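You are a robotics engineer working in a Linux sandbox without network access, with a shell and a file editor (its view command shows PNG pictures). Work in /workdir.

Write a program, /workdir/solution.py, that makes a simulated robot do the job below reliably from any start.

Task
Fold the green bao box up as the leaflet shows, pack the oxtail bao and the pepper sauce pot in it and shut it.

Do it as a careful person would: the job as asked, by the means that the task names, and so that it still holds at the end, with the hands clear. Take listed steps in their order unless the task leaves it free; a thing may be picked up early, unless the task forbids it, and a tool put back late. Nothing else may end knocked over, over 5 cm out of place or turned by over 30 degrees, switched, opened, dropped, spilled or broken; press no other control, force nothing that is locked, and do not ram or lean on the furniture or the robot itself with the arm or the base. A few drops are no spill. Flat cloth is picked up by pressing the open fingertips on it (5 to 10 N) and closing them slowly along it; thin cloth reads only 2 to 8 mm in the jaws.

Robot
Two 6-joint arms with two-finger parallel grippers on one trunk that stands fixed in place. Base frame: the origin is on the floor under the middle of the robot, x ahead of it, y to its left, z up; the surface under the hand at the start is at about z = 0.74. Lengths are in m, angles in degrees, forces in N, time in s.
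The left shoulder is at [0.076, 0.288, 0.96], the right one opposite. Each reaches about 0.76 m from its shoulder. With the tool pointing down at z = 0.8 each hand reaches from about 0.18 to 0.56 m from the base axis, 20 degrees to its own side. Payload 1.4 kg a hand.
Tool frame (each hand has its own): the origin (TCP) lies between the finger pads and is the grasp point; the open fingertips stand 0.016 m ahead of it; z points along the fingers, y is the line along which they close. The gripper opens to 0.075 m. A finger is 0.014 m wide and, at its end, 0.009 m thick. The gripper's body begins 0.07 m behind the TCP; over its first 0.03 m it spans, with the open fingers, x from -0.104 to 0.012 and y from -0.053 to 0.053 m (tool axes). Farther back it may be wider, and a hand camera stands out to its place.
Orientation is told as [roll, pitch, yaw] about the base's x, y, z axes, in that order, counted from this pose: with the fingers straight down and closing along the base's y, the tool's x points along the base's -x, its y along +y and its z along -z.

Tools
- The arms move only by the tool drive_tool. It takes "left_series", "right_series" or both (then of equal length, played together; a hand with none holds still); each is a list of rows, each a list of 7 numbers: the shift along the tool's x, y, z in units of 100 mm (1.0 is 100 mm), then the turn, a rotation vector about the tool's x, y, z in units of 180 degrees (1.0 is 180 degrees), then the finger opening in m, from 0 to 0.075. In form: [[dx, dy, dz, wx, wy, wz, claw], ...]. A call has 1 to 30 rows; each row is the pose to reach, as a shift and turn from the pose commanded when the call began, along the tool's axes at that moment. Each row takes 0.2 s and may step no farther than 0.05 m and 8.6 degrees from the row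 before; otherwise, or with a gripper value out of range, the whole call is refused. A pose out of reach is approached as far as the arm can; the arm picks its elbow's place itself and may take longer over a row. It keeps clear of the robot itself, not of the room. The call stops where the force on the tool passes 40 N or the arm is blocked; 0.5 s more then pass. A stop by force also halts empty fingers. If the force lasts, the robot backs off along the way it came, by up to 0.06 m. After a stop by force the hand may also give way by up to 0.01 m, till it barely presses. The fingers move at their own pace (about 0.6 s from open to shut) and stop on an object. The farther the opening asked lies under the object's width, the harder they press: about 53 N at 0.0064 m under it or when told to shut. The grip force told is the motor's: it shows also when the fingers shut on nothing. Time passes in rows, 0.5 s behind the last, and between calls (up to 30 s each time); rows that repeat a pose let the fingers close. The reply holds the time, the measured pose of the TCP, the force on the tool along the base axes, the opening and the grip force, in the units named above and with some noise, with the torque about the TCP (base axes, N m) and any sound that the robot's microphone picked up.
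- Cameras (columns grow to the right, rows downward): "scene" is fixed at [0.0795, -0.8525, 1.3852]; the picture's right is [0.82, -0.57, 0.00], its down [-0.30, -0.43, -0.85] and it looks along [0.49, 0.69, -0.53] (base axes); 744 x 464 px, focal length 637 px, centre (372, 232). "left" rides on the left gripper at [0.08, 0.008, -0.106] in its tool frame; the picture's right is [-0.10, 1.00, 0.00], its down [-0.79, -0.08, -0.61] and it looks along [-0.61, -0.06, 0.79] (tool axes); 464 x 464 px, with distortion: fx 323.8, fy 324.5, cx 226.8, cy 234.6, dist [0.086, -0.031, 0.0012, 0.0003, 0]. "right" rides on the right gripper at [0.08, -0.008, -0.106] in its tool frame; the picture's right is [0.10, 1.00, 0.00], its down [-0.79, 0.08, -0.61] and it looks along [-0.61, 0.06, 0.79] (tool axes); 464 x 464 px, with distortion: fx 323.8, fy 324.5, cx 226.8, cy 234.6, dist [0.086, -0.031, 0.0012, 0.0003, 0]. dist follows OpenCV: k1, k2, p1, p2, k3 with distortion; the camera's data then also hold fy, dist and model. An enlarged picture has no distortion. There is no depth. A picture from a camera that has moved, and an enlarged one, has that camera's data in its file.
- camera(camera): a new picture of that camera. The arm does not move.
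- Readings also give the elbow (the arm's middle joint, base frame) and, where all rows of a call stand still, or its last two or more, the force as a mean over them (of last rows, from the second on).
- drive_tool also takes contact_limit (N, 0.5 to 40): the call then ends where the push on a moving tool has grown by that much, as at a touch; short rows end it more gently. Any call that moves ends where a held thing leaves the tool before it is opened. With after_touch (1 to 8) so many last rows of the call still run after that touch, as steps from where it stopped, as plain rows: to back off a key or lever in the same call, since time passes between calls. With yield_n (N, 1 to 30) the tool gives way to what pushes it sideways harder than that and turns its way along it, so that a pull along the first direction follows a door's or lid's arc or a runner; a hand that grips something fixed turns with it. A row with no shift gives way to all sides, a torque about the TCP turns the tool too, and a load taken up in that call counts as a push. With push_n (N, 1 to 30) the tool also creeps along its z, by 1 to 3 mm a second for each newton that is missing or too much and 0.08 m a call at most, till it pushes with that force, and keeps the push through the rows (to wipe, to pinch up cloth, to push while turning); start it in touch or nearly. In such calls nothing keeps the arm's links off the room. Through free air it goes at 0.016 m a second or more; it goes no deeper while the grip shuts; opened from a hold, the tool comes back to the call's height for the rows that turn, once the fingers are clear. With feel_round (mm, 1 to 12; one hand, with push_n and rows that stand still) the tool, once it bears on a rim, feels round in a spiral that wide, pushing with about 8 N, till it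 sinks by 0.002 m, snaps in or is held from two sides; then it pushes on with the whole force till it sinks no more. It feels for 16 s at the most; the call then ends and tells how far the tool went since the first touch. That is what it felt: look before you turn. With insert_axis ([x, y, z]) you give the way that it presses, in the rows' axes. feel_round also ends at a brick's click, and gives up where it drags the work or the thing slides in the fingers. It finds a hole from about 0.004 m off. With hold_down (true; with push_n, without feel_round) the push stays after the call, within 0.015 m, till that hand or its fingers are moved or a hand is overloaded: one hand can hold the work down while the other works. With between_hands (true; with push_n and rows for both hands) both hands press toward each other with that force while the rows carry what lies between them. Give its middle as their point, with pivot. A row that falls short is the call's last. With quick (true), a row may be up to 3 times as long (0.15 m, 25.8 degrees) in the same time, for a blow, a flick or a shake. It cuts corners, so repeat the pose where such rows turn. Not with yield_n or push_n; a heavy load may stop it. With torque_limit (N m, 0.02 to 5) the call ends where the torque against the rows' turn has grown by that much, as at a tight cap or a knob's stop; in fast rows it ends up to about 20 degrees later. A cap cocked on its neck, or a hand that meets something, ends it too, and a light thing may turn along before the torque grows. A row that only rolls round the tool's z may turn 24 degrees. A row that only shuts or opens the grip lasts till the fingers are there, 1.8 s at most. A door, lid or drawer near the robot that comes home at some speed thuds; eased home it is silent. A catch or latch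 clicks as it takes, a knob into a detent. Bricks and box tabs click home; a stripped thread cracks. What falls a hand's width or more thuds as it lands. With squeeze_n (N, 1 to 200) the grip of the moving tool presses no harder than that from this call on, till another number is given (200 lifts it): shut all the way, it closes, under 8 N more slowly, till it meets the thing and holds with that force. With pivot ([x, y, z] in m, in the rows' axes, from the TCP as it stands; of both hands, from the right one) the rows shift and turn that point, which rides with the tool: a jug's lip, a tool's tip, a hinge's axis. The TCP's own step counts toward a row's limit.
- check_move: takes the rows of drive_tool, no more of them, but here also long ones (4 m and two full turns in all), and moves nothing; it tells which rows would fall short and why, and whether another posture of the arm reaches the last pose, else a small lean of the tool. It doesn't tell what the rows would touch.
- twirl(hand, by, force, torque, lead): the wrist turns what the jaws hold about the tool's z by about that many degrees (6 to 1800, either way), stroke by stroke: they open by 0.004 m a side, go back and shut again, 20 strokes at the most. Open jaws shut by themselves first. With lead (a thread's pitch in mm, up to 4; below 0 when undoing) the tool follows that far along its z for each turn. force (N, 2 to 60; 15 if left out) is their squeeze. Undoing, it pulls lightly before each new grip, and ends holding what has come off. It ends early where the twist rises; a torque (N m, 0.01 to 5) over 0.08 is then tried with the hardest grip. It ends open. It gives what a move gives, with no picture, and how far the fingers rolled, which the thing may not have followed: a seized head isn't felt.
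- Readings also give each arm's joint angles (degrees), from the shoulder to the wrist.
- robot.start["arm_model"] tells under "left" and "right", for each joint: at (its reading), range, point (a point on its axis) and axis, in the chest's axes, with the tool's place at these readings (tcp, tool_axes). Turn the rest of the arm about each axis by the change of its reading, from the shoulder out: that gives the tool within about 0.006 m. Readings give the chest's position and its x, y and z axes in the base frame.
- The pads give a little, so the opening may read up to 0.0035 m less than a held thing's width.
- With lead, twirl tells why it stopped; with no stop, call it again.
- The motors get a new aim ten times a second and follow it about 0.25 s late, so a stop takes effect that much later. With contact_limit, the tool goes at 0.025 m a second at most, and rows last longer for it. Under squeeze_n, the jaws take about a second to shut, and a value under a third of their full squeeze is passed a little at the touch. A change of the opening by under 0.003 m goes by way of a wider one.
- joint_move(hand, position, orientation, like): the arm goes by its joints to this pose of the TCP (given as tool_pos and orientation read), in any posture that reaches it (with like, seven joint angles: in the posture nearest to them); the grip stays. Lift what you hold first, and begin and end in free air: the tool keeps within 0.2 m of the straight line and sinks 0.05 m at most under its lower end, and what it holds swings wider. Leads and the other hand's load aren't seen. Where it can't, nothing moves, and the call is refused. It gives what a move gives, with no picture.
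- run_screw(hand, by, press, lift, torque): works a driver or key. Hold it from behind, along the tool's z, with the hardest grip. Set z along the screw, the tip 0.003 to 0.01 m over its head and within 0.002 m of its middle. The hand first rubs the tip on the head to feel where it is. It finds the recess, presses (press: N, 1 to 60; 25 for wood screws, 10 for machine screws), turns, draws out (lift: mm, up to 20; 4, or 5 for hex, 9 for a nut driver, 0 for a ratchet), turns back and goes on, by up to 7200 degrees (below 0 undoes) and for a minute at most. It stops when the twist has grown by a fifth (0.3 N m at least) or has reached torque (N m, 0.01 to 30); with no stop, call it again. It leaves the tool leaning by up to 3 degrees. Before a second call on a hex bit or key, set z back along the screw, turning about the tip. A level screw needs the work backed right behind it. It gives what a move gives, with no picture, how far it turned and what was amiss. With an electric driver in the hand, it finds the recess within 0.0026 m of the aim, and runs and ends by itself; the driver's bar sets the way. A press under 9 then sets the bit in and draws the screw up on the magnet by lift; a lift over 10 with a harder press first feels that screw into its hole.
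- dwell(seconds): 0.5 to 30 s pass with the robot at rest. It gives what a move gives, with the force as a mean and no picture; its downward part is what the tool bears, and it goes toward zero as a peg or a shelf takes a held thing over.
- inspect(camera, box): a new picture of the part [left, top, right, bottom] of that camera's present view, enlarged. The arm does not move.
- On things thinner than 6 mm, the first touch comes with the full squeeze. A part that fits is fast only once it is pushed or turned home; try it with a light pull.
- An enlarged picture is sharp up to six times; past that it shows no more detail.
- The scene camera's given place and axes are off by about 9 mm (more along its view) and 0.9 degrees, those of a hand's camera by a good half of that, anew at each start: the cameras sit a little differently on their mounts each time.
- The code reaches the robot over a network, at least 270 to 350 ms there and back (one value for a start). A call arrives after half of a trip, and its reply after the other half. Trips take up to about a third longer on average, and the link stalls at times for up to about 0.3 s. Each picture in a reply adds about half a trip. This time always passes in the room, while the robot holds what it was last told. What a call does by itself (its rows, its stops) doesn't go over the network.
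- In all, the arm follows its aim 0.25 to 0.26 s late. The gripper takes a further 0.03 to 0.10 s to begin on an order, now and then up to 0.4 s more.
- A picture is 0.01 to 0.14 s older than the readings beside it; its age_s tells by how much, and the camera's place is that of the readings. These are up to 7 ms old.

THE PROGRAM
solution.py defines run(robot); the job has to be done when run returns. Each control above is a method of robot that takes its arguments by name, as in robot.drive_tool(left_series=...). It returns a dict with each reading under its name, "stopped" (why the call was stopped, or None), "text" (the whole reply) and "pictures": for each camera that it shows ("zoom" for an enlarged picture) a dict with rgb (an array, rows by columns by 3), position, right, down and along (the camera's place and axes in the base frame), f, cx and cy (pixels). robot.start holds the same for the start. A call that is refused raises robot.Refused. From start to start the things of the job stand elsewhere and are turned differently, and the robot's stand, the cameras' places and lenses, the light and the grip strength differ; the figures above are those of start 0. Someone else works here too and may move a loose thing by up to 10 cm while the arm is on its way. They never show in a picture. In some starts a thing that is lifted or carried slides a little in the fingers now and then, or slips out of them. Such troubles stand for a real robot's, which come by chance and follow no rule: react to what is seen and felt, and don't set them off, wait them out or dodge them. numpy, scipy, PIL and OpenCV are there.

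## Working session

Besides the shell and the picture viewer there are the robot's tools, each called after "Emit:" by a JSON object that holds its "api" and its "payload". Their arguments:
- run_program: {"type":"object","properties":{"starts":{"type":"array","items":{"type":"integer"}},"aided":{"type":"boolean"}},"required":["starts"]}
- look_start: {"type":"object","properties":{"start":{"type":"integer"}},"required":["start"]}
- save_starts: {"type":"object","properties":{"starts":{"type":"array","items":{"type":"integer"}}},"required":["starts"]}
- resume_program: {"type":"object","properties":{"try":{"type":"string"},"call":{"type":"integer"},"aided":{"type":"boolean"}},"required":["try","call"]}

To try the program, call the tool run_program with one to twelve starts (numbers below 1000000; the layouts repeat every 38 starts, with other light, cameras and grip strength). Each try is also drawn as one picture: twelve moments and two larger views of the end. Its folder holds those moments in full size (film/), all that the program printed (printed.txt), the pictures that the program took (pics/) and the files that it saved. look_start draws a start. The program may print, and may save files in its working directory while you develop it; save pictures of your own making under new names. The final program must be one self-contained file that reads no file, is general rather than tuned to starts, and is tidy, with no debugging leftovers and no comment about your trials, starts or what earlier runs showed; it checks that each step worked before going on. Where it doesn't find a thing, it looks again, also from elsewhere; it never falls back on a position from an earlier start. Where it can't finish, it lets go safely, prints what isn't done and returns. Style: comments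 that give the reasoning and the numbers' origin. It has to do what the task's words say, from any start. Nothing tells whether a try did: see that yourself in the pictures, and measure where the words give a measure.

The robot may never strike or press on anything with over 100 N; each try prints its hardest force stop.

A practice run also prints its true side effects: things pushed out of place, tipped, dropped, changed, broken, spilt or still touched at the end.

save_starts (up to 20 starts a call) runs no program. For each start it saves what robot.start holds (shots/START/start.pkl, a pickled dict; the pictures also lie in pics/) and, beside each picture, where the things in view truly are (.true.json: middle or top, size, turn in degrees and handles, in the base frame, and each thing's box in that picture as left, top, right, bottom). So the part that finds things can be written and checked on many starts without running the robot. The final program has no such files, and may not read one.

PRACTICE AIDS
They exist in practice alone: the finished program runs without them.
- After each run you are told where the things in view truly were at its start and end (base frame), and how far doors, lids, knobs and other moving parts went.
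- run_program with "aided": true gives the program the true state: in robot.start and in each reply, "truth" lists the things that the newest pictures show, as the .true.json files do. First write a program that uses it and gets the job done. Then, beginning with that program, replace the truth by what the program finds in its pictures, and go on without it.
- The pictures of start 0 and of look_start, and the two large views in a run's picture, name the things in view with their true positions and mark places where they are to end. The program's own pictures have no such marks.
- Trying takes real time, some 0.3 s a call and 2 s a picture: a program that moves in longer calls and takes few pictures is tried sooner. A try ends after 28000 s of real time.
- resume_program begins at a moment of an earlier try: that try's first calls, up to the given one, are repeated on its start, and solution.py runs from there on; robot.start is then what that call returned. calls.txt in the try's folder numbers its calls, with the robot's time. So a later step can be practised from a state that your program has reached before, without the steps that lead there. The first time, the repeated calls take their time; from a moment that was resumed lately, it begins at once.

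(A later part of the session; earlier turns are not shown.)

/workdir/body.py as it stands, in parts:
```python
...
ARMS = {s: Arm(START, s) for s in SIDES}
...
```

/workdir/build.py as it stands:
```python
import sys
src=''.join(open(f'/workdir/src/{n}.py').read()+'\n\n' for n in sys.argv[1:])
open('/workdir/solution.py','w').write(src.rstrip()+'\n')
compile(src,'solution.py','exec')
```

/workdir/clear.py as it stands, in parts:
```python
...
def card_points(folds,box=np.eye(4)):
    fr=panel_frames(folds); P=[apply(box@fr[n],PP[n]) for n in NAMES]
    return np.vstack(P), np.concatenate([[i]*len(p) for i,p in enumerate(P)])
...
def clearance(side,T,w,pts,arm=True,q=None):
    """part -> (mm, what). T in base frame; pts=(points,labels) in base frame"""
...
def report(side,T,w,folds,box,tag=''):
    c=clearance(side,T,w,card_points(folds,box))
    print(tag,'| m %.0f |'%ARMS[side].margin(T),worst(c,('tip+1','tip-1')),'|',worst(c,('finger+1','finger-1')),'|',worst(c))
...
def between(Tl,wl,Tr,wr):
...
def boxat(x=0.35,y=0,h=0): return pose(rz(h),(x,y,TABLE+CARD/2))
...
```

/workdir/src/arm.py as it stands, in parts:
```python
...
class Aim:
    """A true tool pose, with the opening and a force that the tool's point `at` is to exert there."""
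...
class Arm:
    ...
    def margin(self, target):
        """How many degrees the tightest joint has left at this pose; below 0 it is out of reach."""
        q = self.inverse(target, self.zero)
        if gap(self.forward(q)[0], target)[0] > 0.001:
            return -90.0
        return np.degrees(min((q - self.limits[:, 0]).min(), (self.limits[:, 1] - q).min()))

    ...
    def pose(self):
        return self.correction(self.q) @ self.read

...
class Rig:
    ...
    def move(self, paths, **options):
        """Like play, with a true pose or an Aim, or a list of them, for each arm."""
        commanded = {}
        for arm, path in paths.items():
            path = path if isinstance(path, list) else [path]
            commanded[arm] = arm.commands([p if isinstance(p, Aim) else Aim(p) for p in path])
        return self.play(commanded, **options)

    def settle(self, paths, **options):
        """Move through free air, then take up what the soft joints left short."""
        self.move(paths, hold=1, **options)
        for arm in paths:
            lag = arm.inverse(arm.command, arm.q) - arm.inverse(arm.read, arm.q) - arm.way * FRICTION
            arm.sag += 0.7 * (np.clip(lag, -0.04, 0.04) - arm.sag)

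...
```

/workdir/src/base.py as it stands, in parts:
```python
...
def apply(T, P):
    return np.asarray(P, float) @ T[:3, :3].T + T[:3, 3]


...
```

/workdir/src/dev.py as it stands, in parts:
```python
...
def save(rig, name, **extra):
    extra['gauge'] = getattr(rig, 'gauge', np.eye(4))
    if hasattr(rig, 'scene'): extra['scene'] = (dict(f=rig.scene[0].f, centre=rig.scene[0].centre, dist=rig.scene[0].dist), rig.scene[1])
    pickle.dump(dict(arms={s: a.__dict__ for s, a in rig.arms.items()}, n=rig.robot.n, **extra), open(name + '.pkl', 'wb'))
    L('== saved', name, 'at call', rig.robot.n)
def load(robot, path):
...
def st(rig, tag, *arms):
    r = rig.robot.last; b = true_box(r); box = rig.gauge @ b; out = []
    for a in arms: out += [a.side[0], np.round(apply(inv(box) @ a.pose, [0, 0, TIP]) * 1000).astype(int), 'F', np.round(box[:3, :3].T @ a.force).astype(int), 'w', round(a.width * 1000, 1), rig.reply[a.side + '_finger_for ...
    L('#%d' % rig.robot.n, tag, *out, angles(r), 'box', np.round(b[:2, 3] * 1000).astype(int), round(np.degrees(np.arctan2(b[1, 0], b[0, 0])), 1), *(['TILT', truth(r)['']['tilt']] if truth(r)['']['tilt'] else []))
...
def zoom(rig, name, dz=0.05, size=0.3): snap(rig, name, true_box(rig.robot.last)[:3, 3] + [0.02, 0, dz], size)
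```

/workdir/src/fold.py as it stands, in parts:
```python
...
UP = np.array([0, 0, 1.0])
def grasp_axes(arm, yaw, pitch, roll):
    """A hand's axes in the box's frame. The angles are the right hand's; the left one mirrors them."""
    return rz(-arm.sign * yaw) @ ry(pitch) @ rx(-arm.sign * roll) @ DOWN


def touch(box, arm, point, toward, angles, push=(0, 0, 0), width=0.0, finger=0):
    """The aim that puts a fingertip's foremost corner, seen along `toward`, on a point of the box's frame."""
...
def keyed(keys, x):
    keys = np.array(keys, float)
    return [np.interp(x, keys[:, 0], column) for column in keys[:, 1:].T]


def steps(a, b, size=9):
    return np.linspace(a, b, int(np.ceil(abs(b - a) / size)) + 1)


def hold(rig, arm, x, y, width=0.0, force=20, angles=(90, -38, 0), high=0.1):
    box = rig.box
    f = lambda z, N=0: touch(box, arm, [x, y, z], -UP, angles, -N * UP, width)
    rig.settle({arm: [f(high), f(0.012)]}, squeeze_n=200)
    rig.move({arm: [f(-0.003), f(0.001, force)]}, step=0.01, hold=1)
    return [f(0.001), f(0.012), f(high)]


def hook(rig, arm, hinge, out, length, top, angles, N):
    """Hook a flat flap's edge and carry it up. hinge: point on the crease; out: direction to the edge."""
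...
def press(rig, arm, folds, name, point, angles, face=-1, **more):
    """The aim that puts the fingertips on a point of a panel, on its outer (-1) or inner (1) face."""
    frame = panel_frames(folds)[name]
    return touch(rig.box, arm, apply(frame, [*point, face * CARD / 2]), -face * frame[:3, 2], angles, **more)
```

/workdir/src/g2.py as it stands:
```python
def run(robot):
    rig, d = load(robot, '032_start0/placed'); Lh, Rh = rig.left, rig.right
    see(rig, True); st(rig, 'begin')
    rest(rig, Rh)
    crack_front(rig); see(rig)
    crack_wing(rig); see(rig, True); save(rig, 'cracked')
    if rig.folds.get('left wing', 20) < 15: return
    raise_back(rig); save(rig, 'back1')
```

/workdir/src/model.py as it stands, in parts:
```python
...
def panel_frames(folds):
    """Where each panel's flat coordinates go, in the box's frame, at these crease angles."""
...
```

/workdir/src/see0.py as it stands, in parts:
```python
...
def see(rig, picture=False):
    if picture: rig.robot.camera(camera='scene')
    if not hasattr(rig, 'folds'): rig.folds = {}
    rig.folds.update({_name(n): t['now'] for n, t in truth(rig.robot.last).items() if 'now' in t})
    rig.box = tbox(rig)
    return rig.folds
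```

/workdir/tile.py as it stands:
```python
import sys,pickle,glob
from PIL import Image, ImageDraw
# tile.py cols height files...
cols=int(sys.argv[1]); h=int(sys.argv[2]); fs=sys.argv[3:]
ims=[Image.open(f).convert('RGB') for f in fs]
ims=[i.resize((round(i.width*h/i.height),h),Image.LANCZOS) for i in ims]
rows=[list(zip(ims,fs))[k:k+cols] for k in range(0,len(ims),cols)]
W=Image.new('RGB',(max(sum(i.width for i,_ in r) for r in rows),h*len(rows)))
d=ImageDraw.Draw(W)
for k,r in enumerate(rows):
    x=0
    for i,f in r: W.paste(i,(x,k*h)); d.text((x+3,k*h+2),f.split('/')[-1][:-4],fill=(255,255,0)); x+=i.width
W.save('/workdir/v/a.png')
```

Emit:
{"api": "resume_program", "payload": {"try": "032_start0", "call": 115, "aided": true}}

```text
start 0: the program ran to its end; ended at 305 s after 37 calls; force stops 0; side effects: none; picture: runs/035_start0/film.png
truly, at the start (base frame, m): green bao box middle [0.37, -0.074, 0.741], turned -84.0 degrees; oxtail bao middle [0.436, 0.278, 0.761], turned 51.0 degrees; green bao box inside top [0.374, -0.074, 0.742], turned -84.0 degrees; pepper sauce pot middle [0.504, -0.331, 0.756], turned -177.0 degrees; green bao box left wall top middle [0.354, 0.085, 0.741], turned to 0.0 degrees (shut 90.0, open 0.0); green bao box left outer wall middle [0.358, 0.049, 0.741], turned to -0.0 degrees (shut 90.0, open 0.0); green bao box left inner wall middle [0.351, 0.12, 0.741], turned to 0.0 degrees (shut 90.0, open 0.0); green bao box left front ear middle [0.272, 0.029, 0.741], turned to -0.0 degrees (shut 90.0, open 0.0); green bao box left back ear middle [0.446, 0.047, 0.741], turned to 0.0 degrees (shut 90.0, open 0.0); green bao box right wall top middle [0.387, -0.234, 0.741], turned to 0.0 degrees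 (shut 90.0, open 0.0); green bao box right inner wall middle [0.39, -0.269, 0.741], turned to 0.0 degrees (shut 90.0, open 0.0); green bao box right outer wall middle [0.383, -0.198, 0.741], turned to -0.0 degrees (shut 90.0, open 0.0); green bao box right front ear middle [0.294, -0.196, 0.741], turned to -0.0 degrees (shut 90.0, open 0.0); green bao box front wall middle [0.282, -0.083, 0.741], turned to 0.0 degrees (shut 90.0, open 0.0); green bao box right back ear middle [0.469, -0.178, 0.741], turned to 0.0 degrees (shut 90.0, open 0.0); green bao box back wall middle [0.46, -0.065, 0.741], turned to -0.0 degrees (shut 90.0, open 0.0)
truly, at the end (base frame, m): green bao box middle [0.377, -0.007, 0.741], turned -77.0 degrees; oxtail bao middle [0.418, 0.5, 0.761], turned 50.0 degrees; green bao box inside top [0.381, -0.006, 0.742], turned -77.0 degrees; pepper sauce pot middle [0.362, -0.425, 0.756], turned -177.0 degrees; green bao box left back ear middle [0.437, 0.123, 0.741], turned to 0.1 degrees (shut 90.0, open 0.0); green bao box left lid wing middle [0.528, 0.131, 0.759], turned to 44.4 degrees (shut 90.0, open 0.0); green bao box back wall middle [0.464, 0.013, 0.741], turned to 0.1 degrees (shut 90.0, open 0.0); green bao box right front ear middle [0.321, -0.137, 0.756], turned to 0.0 degrees (shut 90.0, open 0.0); green bao box front wall middle [0.294, -0.027, 0.756], turned to 27.5 degrees (shut 90.0, open 0.0); green bao box lid middle [0.55, 0.033, 0.741], turned to -0.1 degrees (shut 90.0, open 0.0); green bao box left outer wall middle [0.349, 0.114, 0.741], turned to 0.0 degrees (shut 90.0, open 0.0); green bao box right outer wall middle [0.406, -0.129, 0.741], turned to 0.0 degrees (shut 90.0, open 0.0); green bao box left wall top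 middle [0.34, 0.149, 0.741], turned to -0.3 degrees (shut 90.0, open 0.0); green bao box right wall top middle [0.414, -0.163, 0.741], turned to -0.3 degrees (shut 90.0, open 0.0); green bao box left inner wall middle [0.332, 0.183, 0.741], turned to 0.2 degrees (shut 90.0, open 0.0); green bao box right back ear middle [0.489, -0.098, 0.741], turned to 0.1 degrees (shut 90.0, open 0.0)
truly, parts that move: green bao box left wall top turns from 90 (shut) to 0 (open) degrees: 0 at the start, -0.3 to 0 on the way, -0.3 at the end; green bao box left outer wall turns from 90 (shut) to 0 (open) degrees: -0 at the start, -0 to 0.1 on the way, 0 at the end; green bao box left inner wall turns from 90 (shut) to 0 (open) degrees: 0 at the start, 0 to 0.3 on the way, 0.2 at the end; green bao box left front ear turns from 90 (shut) to 0 (open) degrees: -0 at the start, -0 to -0 on the way, 0 at the end; green bao box left back ear turns from 90 (shut) to 0 (open) degrees: 0 at the start, 0 to 0.1 on the way, 0.1 at the end; green bao box right wall top turns from 90 (shut) to 0 (open) degrees: 0 at the start, -0.3 to 0 on the way, -0.3 at the end; green bao box right inner wall turns from 90 (shut) to 0 (open) degrees: 0 at the start, 0 to 0.3 on the way, 0.3 at the end; green bao box right outer wall turns from 90 (shut) to 0 (open) degrees: -0 at the start, -0 to 0.1 on the way, 0 at the end
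```

```bash
cd /workdir; R=$(ls -d runs/*|tail -1); cat $R/log.txt $R/printed.txt; python3 tile.py 2 400 $R/s_*
```

```text
resume left off by [0.0006, 0.2]
resume right off by [0.0007, 0.2828]
#116 begin  box [373, -7] 14.0
#119 held l [19, 1, 0] F [0, 1, 25] w 45.2 0.1  box [374, -8] 14.1
#122 caught r [-127, -26, 2] F [-10, -1, 2] w 0.0 40.5  box [374, -8] 14.2
#123 carried r [-95, -26, 59] F [-4, -1, 3] w 0.0 40.3 fw=61 box [374, -8] 14.2
#124 let go r [-143, -27, 51] F [2, 0, 1] w 0.0 40.5 fw=28 box [374, -8] 14.2
#128 held r [105, -17, 1] F [0, 0, 19] w 0.0 40.2 fw=28 box [374, -8] 14.4
#131 caught l [184, 144, 0] F [-2, 8, 2] w 0.1 41.1 fw=28 box [374, -8] 14.4
#132 carried l [184, 118, 49] F [-1, 3, 2] w 0.1 40.9 fw=28 llw=58 box [374, -8] 14.4
#133 let go l [185, 161, 44] F [3, -1, 0] w 0.1 40.8 fw=28 llw=26 box [374, -8] 14.4
== saved cracked at call 135
#137 held r [-35, -61, 2] F [0, 0, 15] w 0.0 40.9 fw=28 llw=26 box [375, -7] 14.2
#138 before l [182, 157, 5] F [-1, 1, 0] w 0.1 41.0 fw=28 llw=26 box [375, -7] 14.2
#139 under l [176, 118, 9] F [-1, 0, 0] w 0.1 41.0 fw=28 llw=32 box [375, -7] 14.2
#141 back 13 l [174, 99, 15] F [1, 2, 1] w 0.1 40.9 fw=28 llw=54 box [377, -8] 13.4
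#142 back 30 l [156, 85, 41] F [5, 1, -3] w 0.1 41.2 bw=7 fw=28 llw=87 l=5 box [377, -8] 13.4
#143 back 60 l [103, 78, 66] F [0, 0, 0] w 0.1 40.8 fw=28 llw=44 box [377, -8] 13.4
#145 back 95 l [54, 67, 77] F [-1, 0, 0] w 0.1 41.2 fw=28 llw=44 box [377, -8] 13.4
#146 back 118 l [31, 66, 57] F [1, 0, 0] w 0.1 41.2 fw=28 llw=44 box [377, -8] 13.4
#147 back 132 l [19, 65, 49] F [1, 0, -1] w 0.1 41.3 fw=28 llw=44 box [377, -8] 13.4
#148 back 145 l [11, 65, 38] F [1, 0, -1] w 0.1 41.0 fw=28 llw=44 box [377, -8] 13.4
#150 back l [110, 79, 62] F [0, 0, -1] w 0.1 41.2 fw=28 llw=44 box [377, -8] 13.4
== saved back1 at call 152
```

View /workdir/v/a.png

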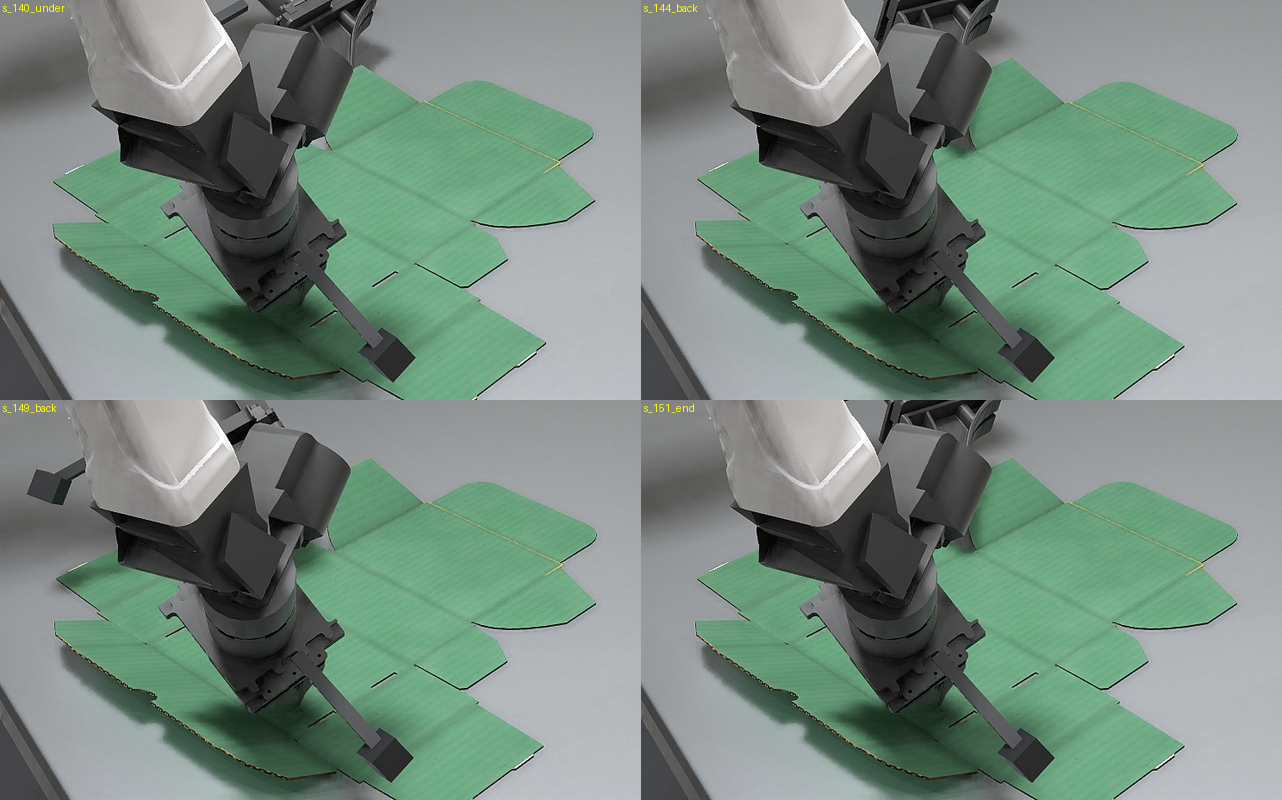

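```bash
cd /workdir
cat > plan5.py <<'E'
from clear import *
Lh,Rh=ARMS['left'],ARMS['right']
for h in (14,20):
 box=boxat(0.375,0,h)
 for psi in (0,15):
  G=pose(grasp_axes(Lh,psi,0,90),(0.186,0.0825+0.050,0))
  for b,l,w in ((0,0,40),(30,0,40),(60,-5,40),(100,-25,40),(125,-45,40),(145,-60,40),(145,-45,40),(85,-25,40),(85,-25,10),(85,-25,-20)):
    F={'back':b,'lid':l,'left wing':w,'front':28}; T=box@panel_frames(F)['left wing']@G
    H=touch(box,Rh,[-0.035,-0.06,0.001],[0,0,-1],(90,-38,-20),width=0.0).target
    report('left',T,0.02 if b==0 else 0.002,F,box,f'h{h} psi{psi} {b} {l} {w}')
    if psi==0 and h==20 and b>100: report('right',H,0,F,box,'     R'); print(between(T,0,H,0))
E
python3 plan5.py
```

```text
h14 psi0 0 0 40 | m 40 | tip+1-table 8 | finger+1-left wing 9 | body-table 38
h14 psi0 30 0 40 | m 49 | tip-1-left wing 0 | finger-1-left wing 0 | camera-left inner 47
h14 psi0 60 -5 40 | m 29 | tip-1-left wing 0 | finger-1-left wing 0 | camera-left inner 43
h14 psi0 100 -25 40 | m 1 | tip+1-left wing 0 | finger+1-left wing 0 | camera-left inner 36
h14 psi0 125 -45 40 | m -24 | tip+1-left wing 0 | finger+1-left wing 0 | camera-left inner 24
h14 psi0 145 -60 40 | m -52 | tip+1-left wing 0 | finger-1-left wing 0 | camera-table 7
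h14 psi0 145 -45 40 | m -80 | tip+1-left wing 0 | finger+1-left wing 0 | camera-table -20
h14 psi0 85 -25 40 | m 20 | tip+1-left wing 0 | finger-1-left wing 0 | camera-left inner 46
h14 psi0 85 -25 10 | m 16 | tip-1-left wing 0 | finger-1-left wing 0 | camera-left inner 23
h14 psi0 85 -25 -20 | m -14 | tip-1-left wing 0 | finger-1-left wing 0 | camera-table -7
h14 psi15 0 0 40 | m 18 | tip+1-table 7 | finger+1-left wing 9 | body-table 20
h14 psi15 30 0 40 | m 45 | tip-1-left wing 0 | finger-1-left wing 0 | body-left wing 44
h14 psi15 60 -5 40 | m 44 | tip-1-left wing 0 | finger-1-left wing 0 | body-left wing 44
h14 psi15 100 -25 40 | m 16 | tip+1-left wing 0 | finger+1-left wing 0 | body-left wing 44
h14 psi15 125 -45 40 | m 7 | tip+1-left wing 0 | finger+1-left wing 0 | camera-left inner 41
h14 psi15 145 -60 40 | m 1 | tip+1-left wing 0 | finger-1-left wing 0 | camera-left inner 32
h14 psi15 145 -45 40 | m -43 | tip+1-left wing 0 | finger+1-left wing 0 | camera-table 8
h14 psi15 85 -25 40 | m 34 | tip+1-left wing 0 | finger-1-left wing 0 | body-left wing 44
h14 psi15 85 -25 10 | m 22 | tip-1-left wing 0 | finger-1-left wing 0 | camera-left inner 42
h14 psi15 85 -25 -20 | m -40 | tip-1-left wing 0 | finger-1-left wing 0 | camera-table 19
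h20 psi0 0 0 40 | m 41 | tip+1-table 8 | finger+1-left wing 9 | body-table 38
h20 psi0 30 0 40 | m 49 | tip-1-left wing 0 | finger-1-left wing 0 | camera-left inner 47
h20 psi0 60 -5 40 | m 23 | tip-1-left wing 0 | finger-1-left wing 0 | camera-left inner 43
h20 psi0 100 -25 40 | m -2 | tip-1-left wing 0 | finger-1-left wing 0 | camera-left inner 36
h20 psi0 125 -45 40 | m -28 | tip-1-left wing 0 | finger-1-left wing 0 | camera-left inner 24
     R | m 41 | tip+1-table 2 | finger+1-floor 9 | body-right front ear 15
finger-1-body 94
h20 psi0 145 -60 40 | m -54 | tip+1-left wing 0 | finger+1-left wing 0 | camera-table 7
     R | m 41 | tip+1-table 2 | finger+1-floor 9 | body-right wing 12
finger-1-body 92
h20 psi0 145 -45 40 | m -79 | tip+1-left wing 0 | finger+1-left wing 0 | camera-table -20
     R | m 41 | tip+1-table 2 | finger+1-floor 9 | body-lid -3
elbow-finger+1 78
h20 psi0 85 -25 40 | m 15 | tip-1-left wing 0 | finger-1-left wing 0 | camera-left inner 46
h20 psi0 85 -25 10 | m 7 | tip+1-left wing 0 | finger-1-left wing 0 | camera-left inner 23
h20 psi0 85 -25 -20 | m -88 | tip-1-left wing 0 | finger-1-left wing 0 | camera-table -7
h20 psi15 0 0 40 | m 36 | tip+1-table 7 | finger+1-left wing 9 | body-table 20
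h20 psi15 30 0 40 | m 47 | tip-1-left wing 0 | finger-1-left wing 0 | body-left wing 44
h20 psi15 60 -5 40 | m 37 | tip-1-left wing 0 | finger-1-left wing 0 | body-left wing 44
h20 psi15 100 -25 40 | m 13 | tip-1-left wing 0 | finger-1-left wing 0 | body-left wing 44
h20 psi15 125 -45 40 | m 5 | tip-1-left wing 0 | finger-1-left wing 0 | camera-left inner 41
h20 psi15 145 -60 40 | m -0 | tip+1-left wing 0 | finger+1-left wing 0 | camera-left inner 32
h20 psi15 145 -45 40 | m -39 | tip+1-left wing 0 | finger+1-left wing 0 | camera-table 8
h20 psi15 85 -25 40 | m 28 | tip-1-left wing 0 | finger-1-left wing 0 | body-left wing 44
h20 psi15 85 -25 10 | m 26 | tip+1-left wing 0 | finger-1-left wing 0 | camera-left inner 42
h20 psi15 85 -25 -20 | m -21 | tip-1-left wing 0 | finger-1-left wing 0 | camera-table 19
```

```bash
cd /workdir; cat > plan5.py <<'E'
from clear import *
Lh,Rh=ARMS['left'],ARMS['right']
box=boxat(0.375,0,18)
for b,l,w in ((0,0,40),(30,0,45),(60,-5,45),(100,-20,45),(125,-35,45),(145,-50,45),(145,-50,30),(85,-25,30),(85,-25,0),(85,-25,-25)):
  out=[]
  for psi in (-15,0,15,30,45,60,75):
    G=pose(grasp_axes(Lh,psi,0,90),(0.186,0.0825+0.046,0))
    F={'back':b,'lid':l,'left wing':w,'front':28}; T=box@panel_frames(F)['left wing']@G
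    c=clearance('left',T,0.002,card_points(F,box))
    out.append('%d:%d/%d'%(psi,Lh.margin(T),min(v[0] for k,v in c.items() if not k.startswith(('tip','finger')))))
  print(b,l,w,*out)
print(np.degrees(Lh.limits))
E
python3 plan5.py
```

```text
0 0 40 -15:49/32 0:41/35 15:32/17 30:-90/-1 45:-90/-20 60:-90/-38 75:-90/-54
30 0 45 -15:38/34 0:52/44 15:52/40 30:43/36 45:9/23 60:-90/-3 75:-90/-15
60 -5 45 -15:5/29 0:25/44 15:39/40 30:57/36 45:51/23 60:26/-3 75:-1/-15
100 -20 45 -15:-56/10 0:-11/33 15:11/40 30:24/36 45:40/23 60:57/-3 75:39/-15
125 -35 45 -15:-80/-12 0:-50/15 15:1/34 30:12/36 45:26/23 60:42/-3 75:53/-15
145 -50 45 -15:-88/-38 0:-68/-10 15:-21/17 30:6/36 45:19/23 60:34/-3 75:50/-15
145 -50 30 -15:-89/-35 0:-70/-7 15:-23/17 30:5/36 45:18/24 60:33/-2 75:50/-15
85 -25 30 -15:-19/24 0:19/38 15:31/40 30:48/36 45:54/24 60:33/-2 75:10/-15
85 -25 0 -15:-48/-2 0:-3/22 15:13/40 30:23/36 45:32/25 60:16/-1 75:1/-15
85 -25 -25 -15:-78/-32 0:-15/-12 15:-47/13 30:-17/36 45:-9/24 60:-8/-1 75:-11/-15
[[-148.  173.]
 [ -88.  118.]
 [   2.  175.]
 [ -88.   88.]
 [   2.  178.]
 [-118.  118.]]
```

```bash
cd /workdir; cat > src/walls.py <<'E'
def crack_front(rig):
    Lh, Rh = rig.left, rig.right
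    up = hold(rig, Lh, 0.025, 0.0, 0.045, 25); st(rig, 'held', Lh)
    hook(rig, Rh, np.array([-0.056, -0.035, 0]), (-1, 0, 0), 0.0663, 55, (90, -15, 0), 7)
    rig.move({Lh: up, Rh: touch(rig.box, Rh, [-0.12, -0.08, 0.1], -UP, (90, -15, 0))})


def crack_wing(rig):
    Lh, Rh = rig.left, rig.right
    rig.move({Lh: touch(rig.box, Lh, [0.15, 0.17, 0.1], -UP, (0, -5, 0))})
    up = hold(rig, Rh, 0.108, -0.02, 0.0, 20, (90, -33, 0)); st(rig, 'held', Rh)
    hook(rig, Lh, np.array([0.18, 0.0825, 0]), (0, 1, 0), 0.0583, 60, (0, -5, 0), 4)
    rig.move({Rh: up})


def on_wing(rig, arm, back, lid, wing, twist, out=0.050, grip=None):
    name = arm.side + " wing"
    frame = panel_frames({"back": back, "lid": lid, name: wing})[name]
    return Aim(rig.box @ frame @ pose(grasp_axes(arm, twist, 0, 90), (0.186, arm.sign * (0.0825 + out), 0)), grip)


def raise_back(rig):
    Lh, Rh = rig.left, rig.right
    up = hold(rig, Rh, -0.035, -0.06, 0.0, 20, (90, -38, -20)); st(rig, 'held', Rh)
    w = rig.folds['left wing']
    rig.settle({Lh: [on_wing(rig, Lh, 0, 0, 45, 0, 0.11, 0.02), on_wing(rig, Lh, 0, 0, w + 4, 0, 0.09, 0.02)]}); st(rig, 'before', Lh)
    rig.move({Lh: on_wing(rig, Lh, 0, 0, w + 7, 0, 0.05)}, step=0.012); st(rig, 'round', Lh)
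    rig.move({Lh: on_wing(rig, Lh, 0, 0, w + 7, 0, 0.05, 0.0)}, hold=5, squeeze_n=15); st(rig, 'pinched', Lh); zoom(rig, 'pinched')
    for k in ((10, 0, 40, 0), (30, 0, 42, 5), (60, -5, 42, 22), (80, -12, 42, 32), (100, -20, 42, 40), (125, -35, 42, 45), (145, -50, 42, 47)):
        rig.move({Lh: on_wing(rig, Lh, *k)}, step=0.015, hold=1); st(rig, 'back %d' % k[0], Lh)
        if k[0] in (60, 145): zoom(rig, 'back')
    rig.robot.dwell(seconds=5)
    rig.move({Lh: [on_wing(rig, Lh, *k) for k in ((125, -40, 35, 45), (100, -30, 30, 40), (85, -25, 25, 35))]}, hold=1); st(rig, 'back', Lh)
    rig.move({Lh: on_wing(rig, Lh, 85, -25, 25, 35, grip=0.03)}, hold=2, squeeze_n=200); st(rig, 'open', Lh)
    rig.move({Lh: on_wing(rig, Lh, 85, -25, 25, 35, 0.1)}); st(rig, 'off', Lh)
    rig.move({Rh: up}); zoom(rig, 'end', 0.08, 0.4)
E
cat > src/g2.py <<'E'
def run(robot):
    rig, d = load(robot, '035_start0/cracked'); Lh, Rh = rig.left, rig.right
    see(rig, True); st(rig, 'begin')
    raise_back(rig); save(rig, 'back1')
E
python3 build.py base model vision0 arm calib dev see0 fold move walls g2
```

```text
(no output)
```

Emit:
{"api": "resume_program", "payload": {"try": "035_start0", "call": 135, "aided": true}}

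```text
start 0: the program ran to its end; ended at 312 s after 22 calls; force stops 0; side effects: none; picture: runs/036_start0/film.png
truly, at the start (base frame, m): green bao box middle [0.37, -0.074, 0.741], turned -84.0 degrees; oxtail bao middle [0.436, 0.278, 0.761], turned 51.0 degrees; green bao box inside top [0.374, -0.074, 0.742], turned -84.0 degrees; pepper sauce pot middle [0.504, -0.331, 0.756], turned -177.0 degrees; green bao box left wall top middle [0.354, 0.085, 0.741], turned to 0.0 degrees (shut 90.0, open 0.0); green bao box left outer wall middle [0.358, 0.049, 0.741], turned to -0.0 degrees (shut 90.0, open 0.0); green bao box left inner wall middle [0.351, 0.12, 0.741], turned to 0.0 degrees (shut 90.0, open 0.0); green bao box left front ear middle [0.272, 0.029, 0.741], turned to -0.0 degrees (shut 90.0, open 0.0); green bao box left back ear middle [0.446, 0.047, 0.741], turned to 0.0 degrees (shut 90.0, open 0.0); green bao box right wall top middle [0.387, -0.234, 0.741], turned to 0.0 degrees (shut 90.0, open 0.0); green bao box right inner wall middle [0.39, -0.269, 0.741], turned to 0.0 degrees (shut 90.0, open 0.0); green bao box right outer wall middle [0.383, -0.198, 0.741], turned to -0.0 degrees (shut 90.0, open 0.0); green bao box right front ear middle [0.294, -0.196, 0.741], turned to -0.0 degrees (shut 90.0, open 0.0); green bao box front wall middle [0.282, -0.083, 0.741], turned to 0.0 degrees (shut 90.0, open 0.0); green bao box right back ear middle [0.469, -0.178, 0.741], turned to 0.0 degrees (shut 90.0, open 0.0); green bao box back wall middle [0.46, -0.065, 0.741], turned to -0.0 degrees (shut 90.0, open 0.0)
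truly, at the end (base frame, m): green bao box middle [0.374, -0.007, 0.741], turned -75.0 degrees; oxtail bao middle [0.418, 0.5, 0.761], turned 50.0 degrees; green bao box inside top [0.377, -0.006, 0.742], turned -75.0 degrees; pepper sauce pot middle [0.362, -0.425, 0.756], turned -177.0 degrees; green bao box left lid wing middle [0.47, 0.128, 0.84], turned to 28.2 degrees (shut 90.0, open 0.0); green bao box right front ear middle [0.322, -0.138, 0.756], turned to 0.4 degrees (shut 90.0, open 0.0); green bao box left back ear middle [0.418, 0.122, 0.765], turned to 0.1 degrees (shut 90.0, open 0.0); green bao box front wall middle [0.291, -0.029, 0.757], turned to 27.9 degrees (shut 90.0, open 0.0); green bao box right outer wall middle [0.406, -0.127, 0.741], turned to 0.4 degrees (shut 90.0, open 0.0); green bao box right back ear middle [0.478, -0.096, 0.765], turned to -0.6 degrees (shut 90.0, open 0.0); green bao box left wall top middle [0.332, 0.148, 0.741], turned to -0.3 degrees (shut 90.0, open 0.0); green bao box back wall middle [0.449, 0.013, 0.766], turned to 48.3 degrees (shut 90.0, open 0.0); green bao box right wall top middle [0.416, -0.162, 0.741], turned to -0.2 degrees (shut 90.0, open 0.0); green bao box left inner wall middle [0.322, 0.182, 0.741], turned to 0.2 degrees (shut 90.0, open 0.0); green bao box left outer wall middle [0.341, 0.113, 0.741], turned to 0.0 degrees (shut 90.0, open 0.0); green bao box right lid wing middle [0.535, -0.075, 0.833], turned to 0.2 degrees (shut 90.0, open 0.0)
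truly, parts that move: green bao box left wall top turns from 90 (shut) to 0 (open) degrees: 0 at the start, -0.3 to 0 on the way, -0.3 at the end; green bao box left outer wall turns from 90 (shut) to 0 (open) degrees: -0 at the start, -0 to 0.1 on the way, 0 at the end; green bao box left inner wall turns from 90 (shut) to 0 (open) degrees: 0 at the start, 0 to 0.3 on the way, 0.2 at the end; green bao box left front ear turns from 90 (shut) to 0 (open) degrees: -0 at the start, -0 to -0 on the way, 0 at the end; green bao box left back ear turns from 90 (shut) to 0 (open) degrees: 0 at the start, 0 to 0.1 on the way, 0.1 at the end; green bao box right wall top turns from 90 (shut) to 0 (open) degrees: 0 at the start, -0.3 to 0 on the way, -0.2 at the end; green bao box right inner wall turns from 90 (shut) to 0 (open) degrees: 0 at the start, 0 to 0.3 on the way, 0.3 at the end; green bao box right outer wall turns from 90 (shut) to 0 (open) degrees: -0 at the start, -0 to 1.8 on the way, 0.4 at the end
```

```bash
cd /workdir; R=$(ls -d runs/*|tail -1); cat $R/log.txt $R/printed.txt; python3 tile.py 2 400 $R/s_*
```

```text
resume left off by [0.001, 0.4417]
resume right off by [0.0014, 0.2828]
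#136 begin fw=28 llw=27 box [375, -8] 14.2
#138 held r [-28, -61, 3] F [0, 2, 15] w 0.0 40.9 fw=28 llw=27 box [376, -7] 14.3
#139 before l [186, 145, 38] F [-1, 0, 1] w 20.1 0.1 fw=28 llw=27 box [376, -7] 14.3
#140 round l [186, 109, 20] F [-2, 0, 0] w 20.1 0.0 fw=28 llw=27 box [376, -7] 14.4
#141 pinched l [186, 109, 19] F [-3, 0, 1] w 1.2 26.2 fw=28 llw=34 box [376, -7] 14.4
#143 back 10 l [181, 107, 41] F [2, -1, 0] w 1.2 26.2 bw=7 fw=28 llw=40 l=3 box [376, -7] 14.3
#144 back 30 l [160, 107, 80] F [2, -2, -3] w 1.3 26.7 bw=26 fw=28 llw=43 l=1 box [375, -7] 14.4
#145 back 60 l [109, 107, 119] F [2, -1, -3] w 1.3 26.2 bw=54 fw=28 llw=43 l=-2 row=1 box [375, -7] 14.4 TILT 1
#147 back 80 l [76, 107, 130] F [5, -2, -1] w 1.3 26.1 bw=70 fw=28 llw=43 l=-4 row=2 box [375, -7] 14.6 TILT 2
#148 back 100 l [43, 107, 130] F [2, 2, -2] w 1.3 26.6 bw=84 fw=28 llw=44 l=-5 row=2 box [375, -7] 14.8 TILT 2
#149 back 125 l [12, 111, 118] F [2, 3, 2] w 1.3 26.6 bw=98 fw=28 llw=45 l=-6 box [374, -7] 15.3
#150 back 145 l [1, 111, 110] F [-1, 5, 6] w 1.3 26.2 bw=100 fw=28 llw=47 box [374, -7] 15.3
#153 back l [86, 120, 117] F [-1, 0, -1] w 1.2 26.0 bw=69 fw=28 llw=25 l=-4 box [374, -7] 15.3
#154 open l [81, 115, 119] F [-1, 1, 0] w 30.5 0.6 bw=61 fw=28 llw=31 box [374, -7] 15.4
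#155 off l [62, 159, 132] F [3, -1, -1] w 30.5 0.0 bw=48 fw=28 llw=28 box [374, -7] 15.4
== saved back1 at call 157
```

View /workdir/v/a.png

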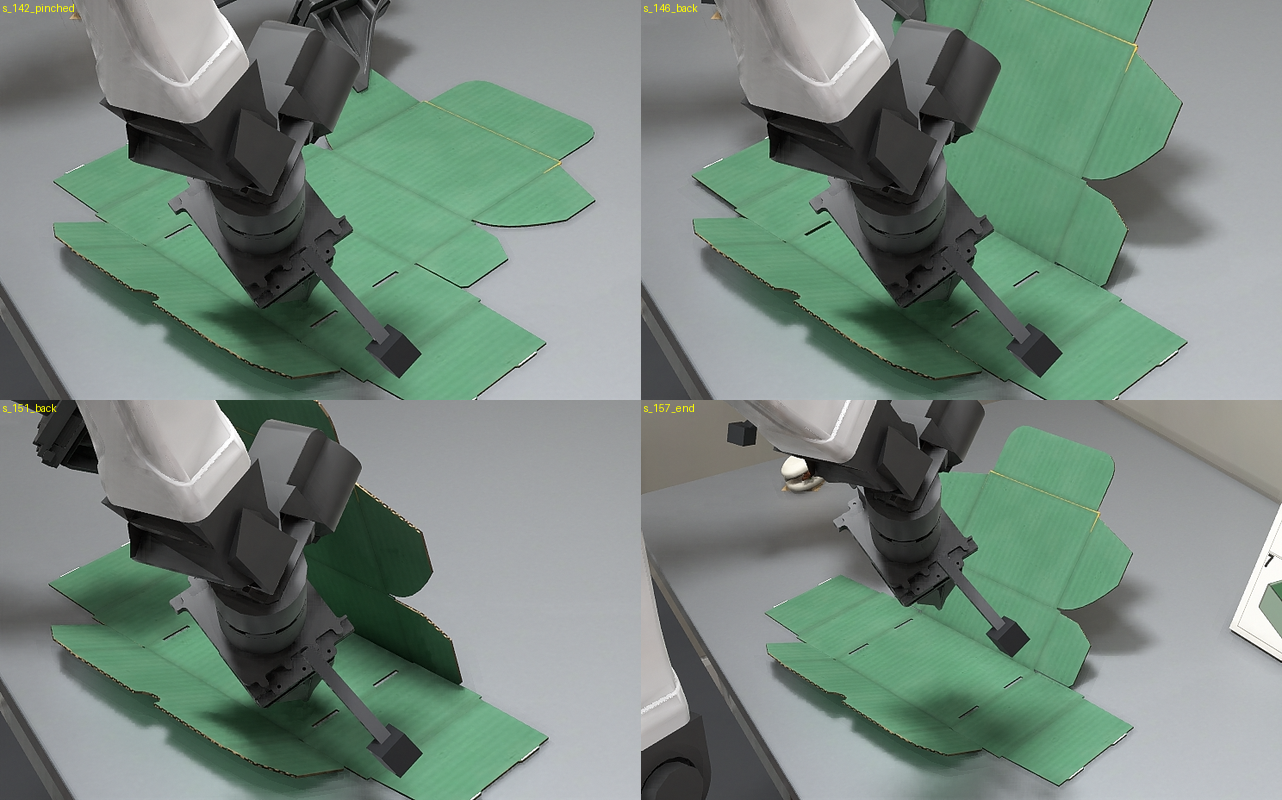

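```bash
cd /workdir
cat > plan5.py <<'E'
from clear import *
Lh,Rh=ARMS['left'],ARMS['right']
box=boxat(0.375,0,12)
for w in (35,50):
 for b in (0,20,40,60,75,90):
  out=[]
  for psi in (-15,0,15,30,45):
    G=pose(grasp_axes(Lh,psi,0,90),(0.097,0.0886+0.046,0))
    F={'back':b,'left back ear':w}; T=box@panel_frames(F)['left back ear']@G
    c=clearance('left',T,0.002,card_points(F,box))
    fw=min([c[k][0] for k in ('finger+1','finger-1') if c[k][1]!='left back ear'] or [99])
    out.append('%d:%d/%d/%d'%(psi,Lh.margin(T),min(v[0] for k,v in c.items() if not k.startswith(('tip','finger'))),fw))
  print(b,w,*out)
keys = [(25, 0.085, 0.075, 0, -5, 65), (45, 0.075, 0.072, 0, 0, 65),
             (65, 0.062, 0.072, 5, 10, 65), (90, 0.056, 0.072, 10, 15, 60), (110, 0.055, 0.072, 15, 10, 55),
             (145, 0.052, 0.072, 25, -20, 45)]
for a in (25,35,45,65,90,110,130,145):
    r,y,*ang=keyed(keys,a); fr=panel_frames({'back':a})['back']; F={'back':a,'left back ear':25 if a<100 else 0}
    T=touch(box,Lh,apply(fr,[0.056+r,y,-0.0008]),fr[:3,2],ang).target
    report('left',T,0,F,box,f'L {a}')
E
python3 plan5.py
```

```text
0 35 -15:43/19/99 0:35/26/99 15:31/10/99 30:1/-7/99 45:-90/-24/99
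20 35 -15:30/9/99 0:40/23/99 15:37/32/99 30:37/5/99 45:5/-15/99
40 35 -15:-1/-17/99 0:33/4/99 15:43/23/99 30:44/5/99 45:41/-15/99
60 35 -15:-35/-47/99 0:2/-21/99 15:29/6/99 30:43/5/99 45:56/-15/99
75 35 -15:-56/-70/99 0:-25/-42/99 15:15/-12/99 30:29/5/99 45:43/-15/99
90 35 -15:-70/-89/99 0:-50/-60/99 15:-16/-32/99 30:17/0/99 45:28/-15/99
0 50 -15:54/30/99 0:50/37/99 15:40/32/99 30:4/9/99 45:-90/-13/99
20 50 -15:35/23/99 0:50/36/99 15:52/40/99 30:41/13/99 45:10/-8/99
40 50 -15:13/1/99 0:30/19/99 15:45/37/99 30:59/13/99 45:44/-8/99
60 50 -15:-29/-35/99 0:8/-6/99 15:26/15/99 30:40/13/99 45:57/-8/99
75 50 -15:-56/-62/99 0:-25/-34/99 15:14/-3/99 30:26/13/99 45:41/-8/99
90 50 -15:-72/-89/99 0:-54/-60/99 15:-21/-32/99 30:15/0/99 45:27/-8/99
L 25 | m 28 | tip-1-lid -3 | finger+1-left wing -10 | body-left wing 4
L 35 | m 28 | tip-1-left wing -3 | finger-1-left wing -9 | body-left wing -4
L 45 | m 27 | tip-1-left wing -3 | finger-1-left wing -10 | body-left wing -12
L 65 | m 24 | tip-1-left wing -1 | finger-1-left wing -5 | body-left wing -13
L 90 | m 27 | tip+1-back 1 | finger+1-left back ear 4 | body-left wing 14
L 110 | m 32 | tip+1-back 2 | finger+1-back 5 | camera-left wing 15
L 130 | m 40 | tip+1-back 2 | finger+1-back 6 | camera-left wing 21
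L 145 | m 45 | tip+1-back 2 | finger+1-left back ear 7 | body-left back ear 24
```

```bash
cd /workdir; cat > plan5.py <<'E'
from clear import *
import itertools
Lh,Rh=ARMS['left'],ARMS['right']
box=boxat(0.375,0,12)
for a,r,y in ((35,.05,.075),(35,.06,.075),(50,.055,.072),(65,.055,.072),(80,.055,.07),(100,.055,.07),(120,.052,.07)):
    F={'back':a,'left back ear':28 if a<100 else 5}; fr=panel_frames(F)['back']; pts=card_points(F,box); res=[]
    for ang in itertools.product((-20,-10,0,10,20,30),(-20,-10,0,10,20,30,40),(40,50,60,70,80)):
        T=touch(box,Lh,apply(fr,[0.056+r,y,-0.0008]),fr[:3,2],ang).target
        c=clearance('left',T,0,pts,arm=False)
        res.append((min(min(v[0] for k,v in c.items() if not k.startswith(('tip','finger'))),3*min(c['finger+1'][0],c['finger-1'][0])+12,25),ang,T))
    res.sort(key=lambda r:-r[0]); n=0
    for s,ang,T in res:
        if Lh.margin(T)>12:
            report('left',T,0,F,box,f'{a} {r} {ang}'); n+=1
            if n==4: break
E
python3 plan5.py
```

```text
35 0.05 (-10, 0, 70) | m 30 | tip-1-left back ear -3 | finger-1-left back ear -5 | body-table 6
35 0.05 (0, 0, 70) | m 23 | tip-1-back -2 | finger-1-left wing -4 | body-left wing -7
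35 0.05 (-10, -20, 60) | m 44 | tip-1-left back ear -4 | finger-1-left back ear -6 | body-left back ear 11
35 0.05 (-10, -10, 50) | m 51 | tip-1-back -4 | finger+1-left back ear -7 | body-left wing 8
35 0.06 (-10, 0, 80) | m 20 | tip-1-left back ear -3 | finger-1-left back ear -2 | body-table -3
35 0.06 (0, 0, 80) | m 15 | tip-1-left back ear -2 | finger-1-left back ear -2 | body-table -3
35 0.06 (-10, -10, 80) | m 18 | tip-1-left back ear -3 | finger-1-left wing -4 | body-table -3
35 0.06 (0, -10, 80) | m 17 | tip-1-left back ear -2 | finger-1-left wing -4 | body-table -3
50 0.055 (-10, 0, 80) | m 17 | tip-1-back -1 | finger-1-left back ear -2 | body-table 5
50 0.055 (-10, -10, 80) | m 15 | tip-1-back -2 | finger-1-left back ear -3 | body-table 5
50 0.055 (0, 0, 80) | m 16 | tip-1-back -1 | finger-1-left back ear -3 | body-left wing -1
50 0.055 (-10, -20, 80) | m 12 | tip-1-back -2 | finger-1-left back ear -4 | camera-table -1
65 0.055 (10, 30, 50) | m 18 | tip-1-back 1 | finger-1-back 2 | body-left wing 6
65 0.055 (-10, 0, 80) | m 15 | tip-1-back -1 | finger-1-left back ear -2 | body-left wing 5
65 0.055 (0, 0, 80) | m 17 | tip-1-back -1 | finger-1-left back ear -2 | body-left wing 3
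65 0.055 (-10, -10, 80) | m 13 | tip-1-back -1 | finger-1-left back ear -3 | body-left wing 2
80 0.055 (20, 20, 60) | m 20 | tip+1-back 0 | finger-1-lid 4 | body-table 17
80 0.055 (10, 30, 50) | m 21 | tip+1-back 1 | finger+1-back 4 | camera-left wing 14
80 0.055 (20, 20, 50) | m 17 | tip+1-back 0 | finger-1-lid 3 | body-lid 13
80 0.055 (20, 10, 70) | m 18 | tip+1-back 1 | finger-1-back 3 | body-left wing 11
100 0.055 (30, 0, 70) | m 20 | tip+1-back 1 | finger-1-back 6 | body-left wing 25
100 0.055 (30, 10, 60) | m 17 | tip+1-back 0 | finger+1-left back ear 7 | camera-left wing 25
100 0.055 (30, 0, 60) | m 29 | tip+1-back 1 | finger-1-lid 5 | body-left wing 21
100 0.055 (30, 10, 50) | m 20 | tip-1-back 0 | finger-1-lid 6 | camera-left wing 20
120 0.052 (20, 20, 40) | m 25 | tip+1-back 3 | finger+1-back 8 | camera-left wing 33
120 0.052 (20, 20, 50) | m 29 | tip+1-back 3 | finger+1-back 8 | body-table 31
120 0.052 (30, -10, 50) | m 37 | tip-1-back -0 | finger-1-back 6 | camera-left wing 26
120 0.052 (30, -10, 60) | m 27 | tip-1-lid 1 | finger+1-back 6 | body-left back ear 27
```

```bash
cd /workdir; cat > src/walls.py <<'E'
BACK_KEYS = [(25, 0.120, 0, 0, 75), (50, 0.110, 0, 0, 76), (70, 0.085, 10, 10, 72), (85, 0.060, 20, 15, 62),
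             (100, 0.055, 25, 5, 60), (120, 0.052, 28, -5, 55), (145, 0.052, 25, -20, 45)]


def behind_back(rig, arm, a, y=0.068):
    r, *angles = keyed(BACK_KEYS, a)
    return press(rig, arm, {"back": a}, "back", (0.056 + r, arm.sign * y), angles)


def on_ear(rig, arm, back, ear, twist, out=0.046, grip=None):
    name = arm.side + " back ear"
    frame = panel_frames({"back": back, name: ear})[name]
    return Aim(rig.box @ frame @ pose(grasp_axes(arm, twist, 0, 90), (0.094, arm.sign * (0.0886 + out), 0)), grip)


def crack_ear(rig):
    Lh, Rh = rig.left, rig.right
    up = hold(rig, Rh, 0.025, -0.03, 0.045, 20); st(rig, 'held', Rh)
    hook(rig, Lh, np.array([0.086, 0.0886, 0]), (0, 1, 0), 0.0512, 65, (0, -5, 0), 3)
    rig.move({Rh: up})


def raise_back(rig):
    Lh, Rh = rig.left, rig.right
    up = hold(rig, Rh, -0.035, -0.06, 0.0, 20, (90, -38, -20)); st(rig, 'held', Rh)
    w = rig.folds['left back ear']
    rig.settle({Lh: [on_ear(rig, Lh, 0, 45, 0, 0.11, 0.02), on_ear(rig, Lh, 0, w + 4, 0, 0.085, 0.02)]}); st(rig, 'before', Lh)
    rig.move({Lh: on_ear(rig, Lh, 0, w + 9, 0)}, step=0.012); st(rig, 'round', Lh)
    rig.move({Lh: on_ear(rig, Lh, 0, w + 9, 0, grip=0.0)}, hold=5, squeeze_n=15); st(rig, 'pinched', Lh)
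    for k in ((20, 45, 5), (40, 48, 15), (60, 48, 24), (80, 48, 28)):
        rig.move({Lh: on_ear(rig, Lh, *k)}, step=0.015, hold=1); st(rig, 'back %d' % k[0], Lh)
    zoom(rig, 'lifted')
    rig.move({Lh: [on_ear(rig, Lh, 60, 42, 22), on_ear(rig, Lh, 42, 35, 12)]}); st(rig, 'back', Lh)
    rig.move({Lh: on_ear(rig, Lh, 42, 35, 12, grip=0.025)}, hold=2, squeeze_n=200); st(rig, 'open', Lh)
    rig.move({Lh: on_ear(rig, Lh, 42, 30, 12, 0.1)}); st(rig, 'off', Lh)
    a = see(rig)['back'] - 10
    entry = behind_back(rig, Lh, a, 0.175)
    rig.settle({Lh: entry}); st(rig, 'entry', Lh)
    rig.move({Lh: behind_back(rig, Lh, a)}); st(rig, 'under', Lh)
    for b in (60, 90, 118):
        rig.move({Lh: [behind_back(rig, Lh, x) for x in steps(a, b)]}, hold=1); st(rig, 'push %d' % b, Lh); a = b
    rig.move({Lh: [behind_back(rig, Lh, x) for x in steps(a, 58)]}); st(rig, 'eased', Lh)
    rig.move({Rh: up}); see(rig)
    up = hold(rig, Rh, -0.0, -0.2, 0.075, 20, (90, -38, 0)); st(rig, 'held', Rh)
    rig.move({Lh: [behind_back(rig, Lh, x) for x in steps(58, 147)]}, hold=1); st(rig, 'over', Lh); zoom(rig, 'over')
    rig.robot.dwell(seconds=5)
    rig.move({Lh: [behind_back(rig, Lh, x) for x in steps(147, 68)]}); st(rig, 'eased', Lh)
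    rig.move({Lh: behind_back(rig, Lh, 68, 0.19), Rh: up}); zoom(rig, 'end', 0.08, 0.4)
E
cat > plan5.py <<'E'
from clear import *
exec(open('src/walls.py').read()); exec(open('src/fold.py').read())
class R: box=boxat(0.375,0,12)
Lh,Rh=ARMS['left'],ARMS['right']
for a in (25,35,50,60,70,80,90,100,120,135,147):
    F={'back':a,'left back ear':25 if a<100 else 2}
    report('left',behind_back(R,Lh,a).target,0,F,R.box,str(a))
    if a>130: report('right',touch(R.box,Rh,[0,-.2,0],-UP,(90,-38,0),width=.075).target,.075,F,R.box,'   R')
E
python3 plan5.py
cat > src/g2.py <<'E'
def run(robot):
    rig, d = load(robot, '032_start0/placed'); Lh, Rh = rig.left, rig.right
    see(rig, True); st(rig, 'begin')
    crack_ear(rig); see(rig); save(rig, 'ear')
    raise_back(rig); save(rig, 'back')
E
python3 build.py base model vision0 arm calib dev see0 fold move walls g2
```

```text
25 | m 18 | tip-1-lid -3 | finger-1-left wing -10 | body-left wing -1
35 | m 18 | tip-1-lid -1 | finger-1-left wing -10 | body-left wing -2
50 | m 18 | tip-1-lid -1 | finger-1-left wing -10 | body-left wing -5
60 | m 16 | tip-1-lid -1 | finger-1-left wing -5 | body-left wing -10
70 | m 16 | tip-1-lid 1 | finger-1-lid 1 | body-left wing -3
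80 | m 22 | tip-1-lid -0 | finger+1-back 4 | body-left wing 11
90 | m 27 | tip-1-lid 0 | finger+1-lid 5 | camera-left wing 18
100 | m 28 | tip-1-back -0 | finger-1-back 5 | camera-left wing 22
120 | m 33 | tip+1-back 1 | finger+1-back 6 | body-left back ear 25
135 | m 39 | tip+1-back 2 | finger+1-back 6 | body-left back ear 24
   R | m 19 | tip-1-right inner -0 | finger+1-right inner 9 | body-right wing 26
147 | m 45 | tip+1-back 2 | finger+1-back 6 | body-left back ear 23
   R | m 19 | tip-1-right inner -0 | finger+1-right inner 9 | camera-table 27
```

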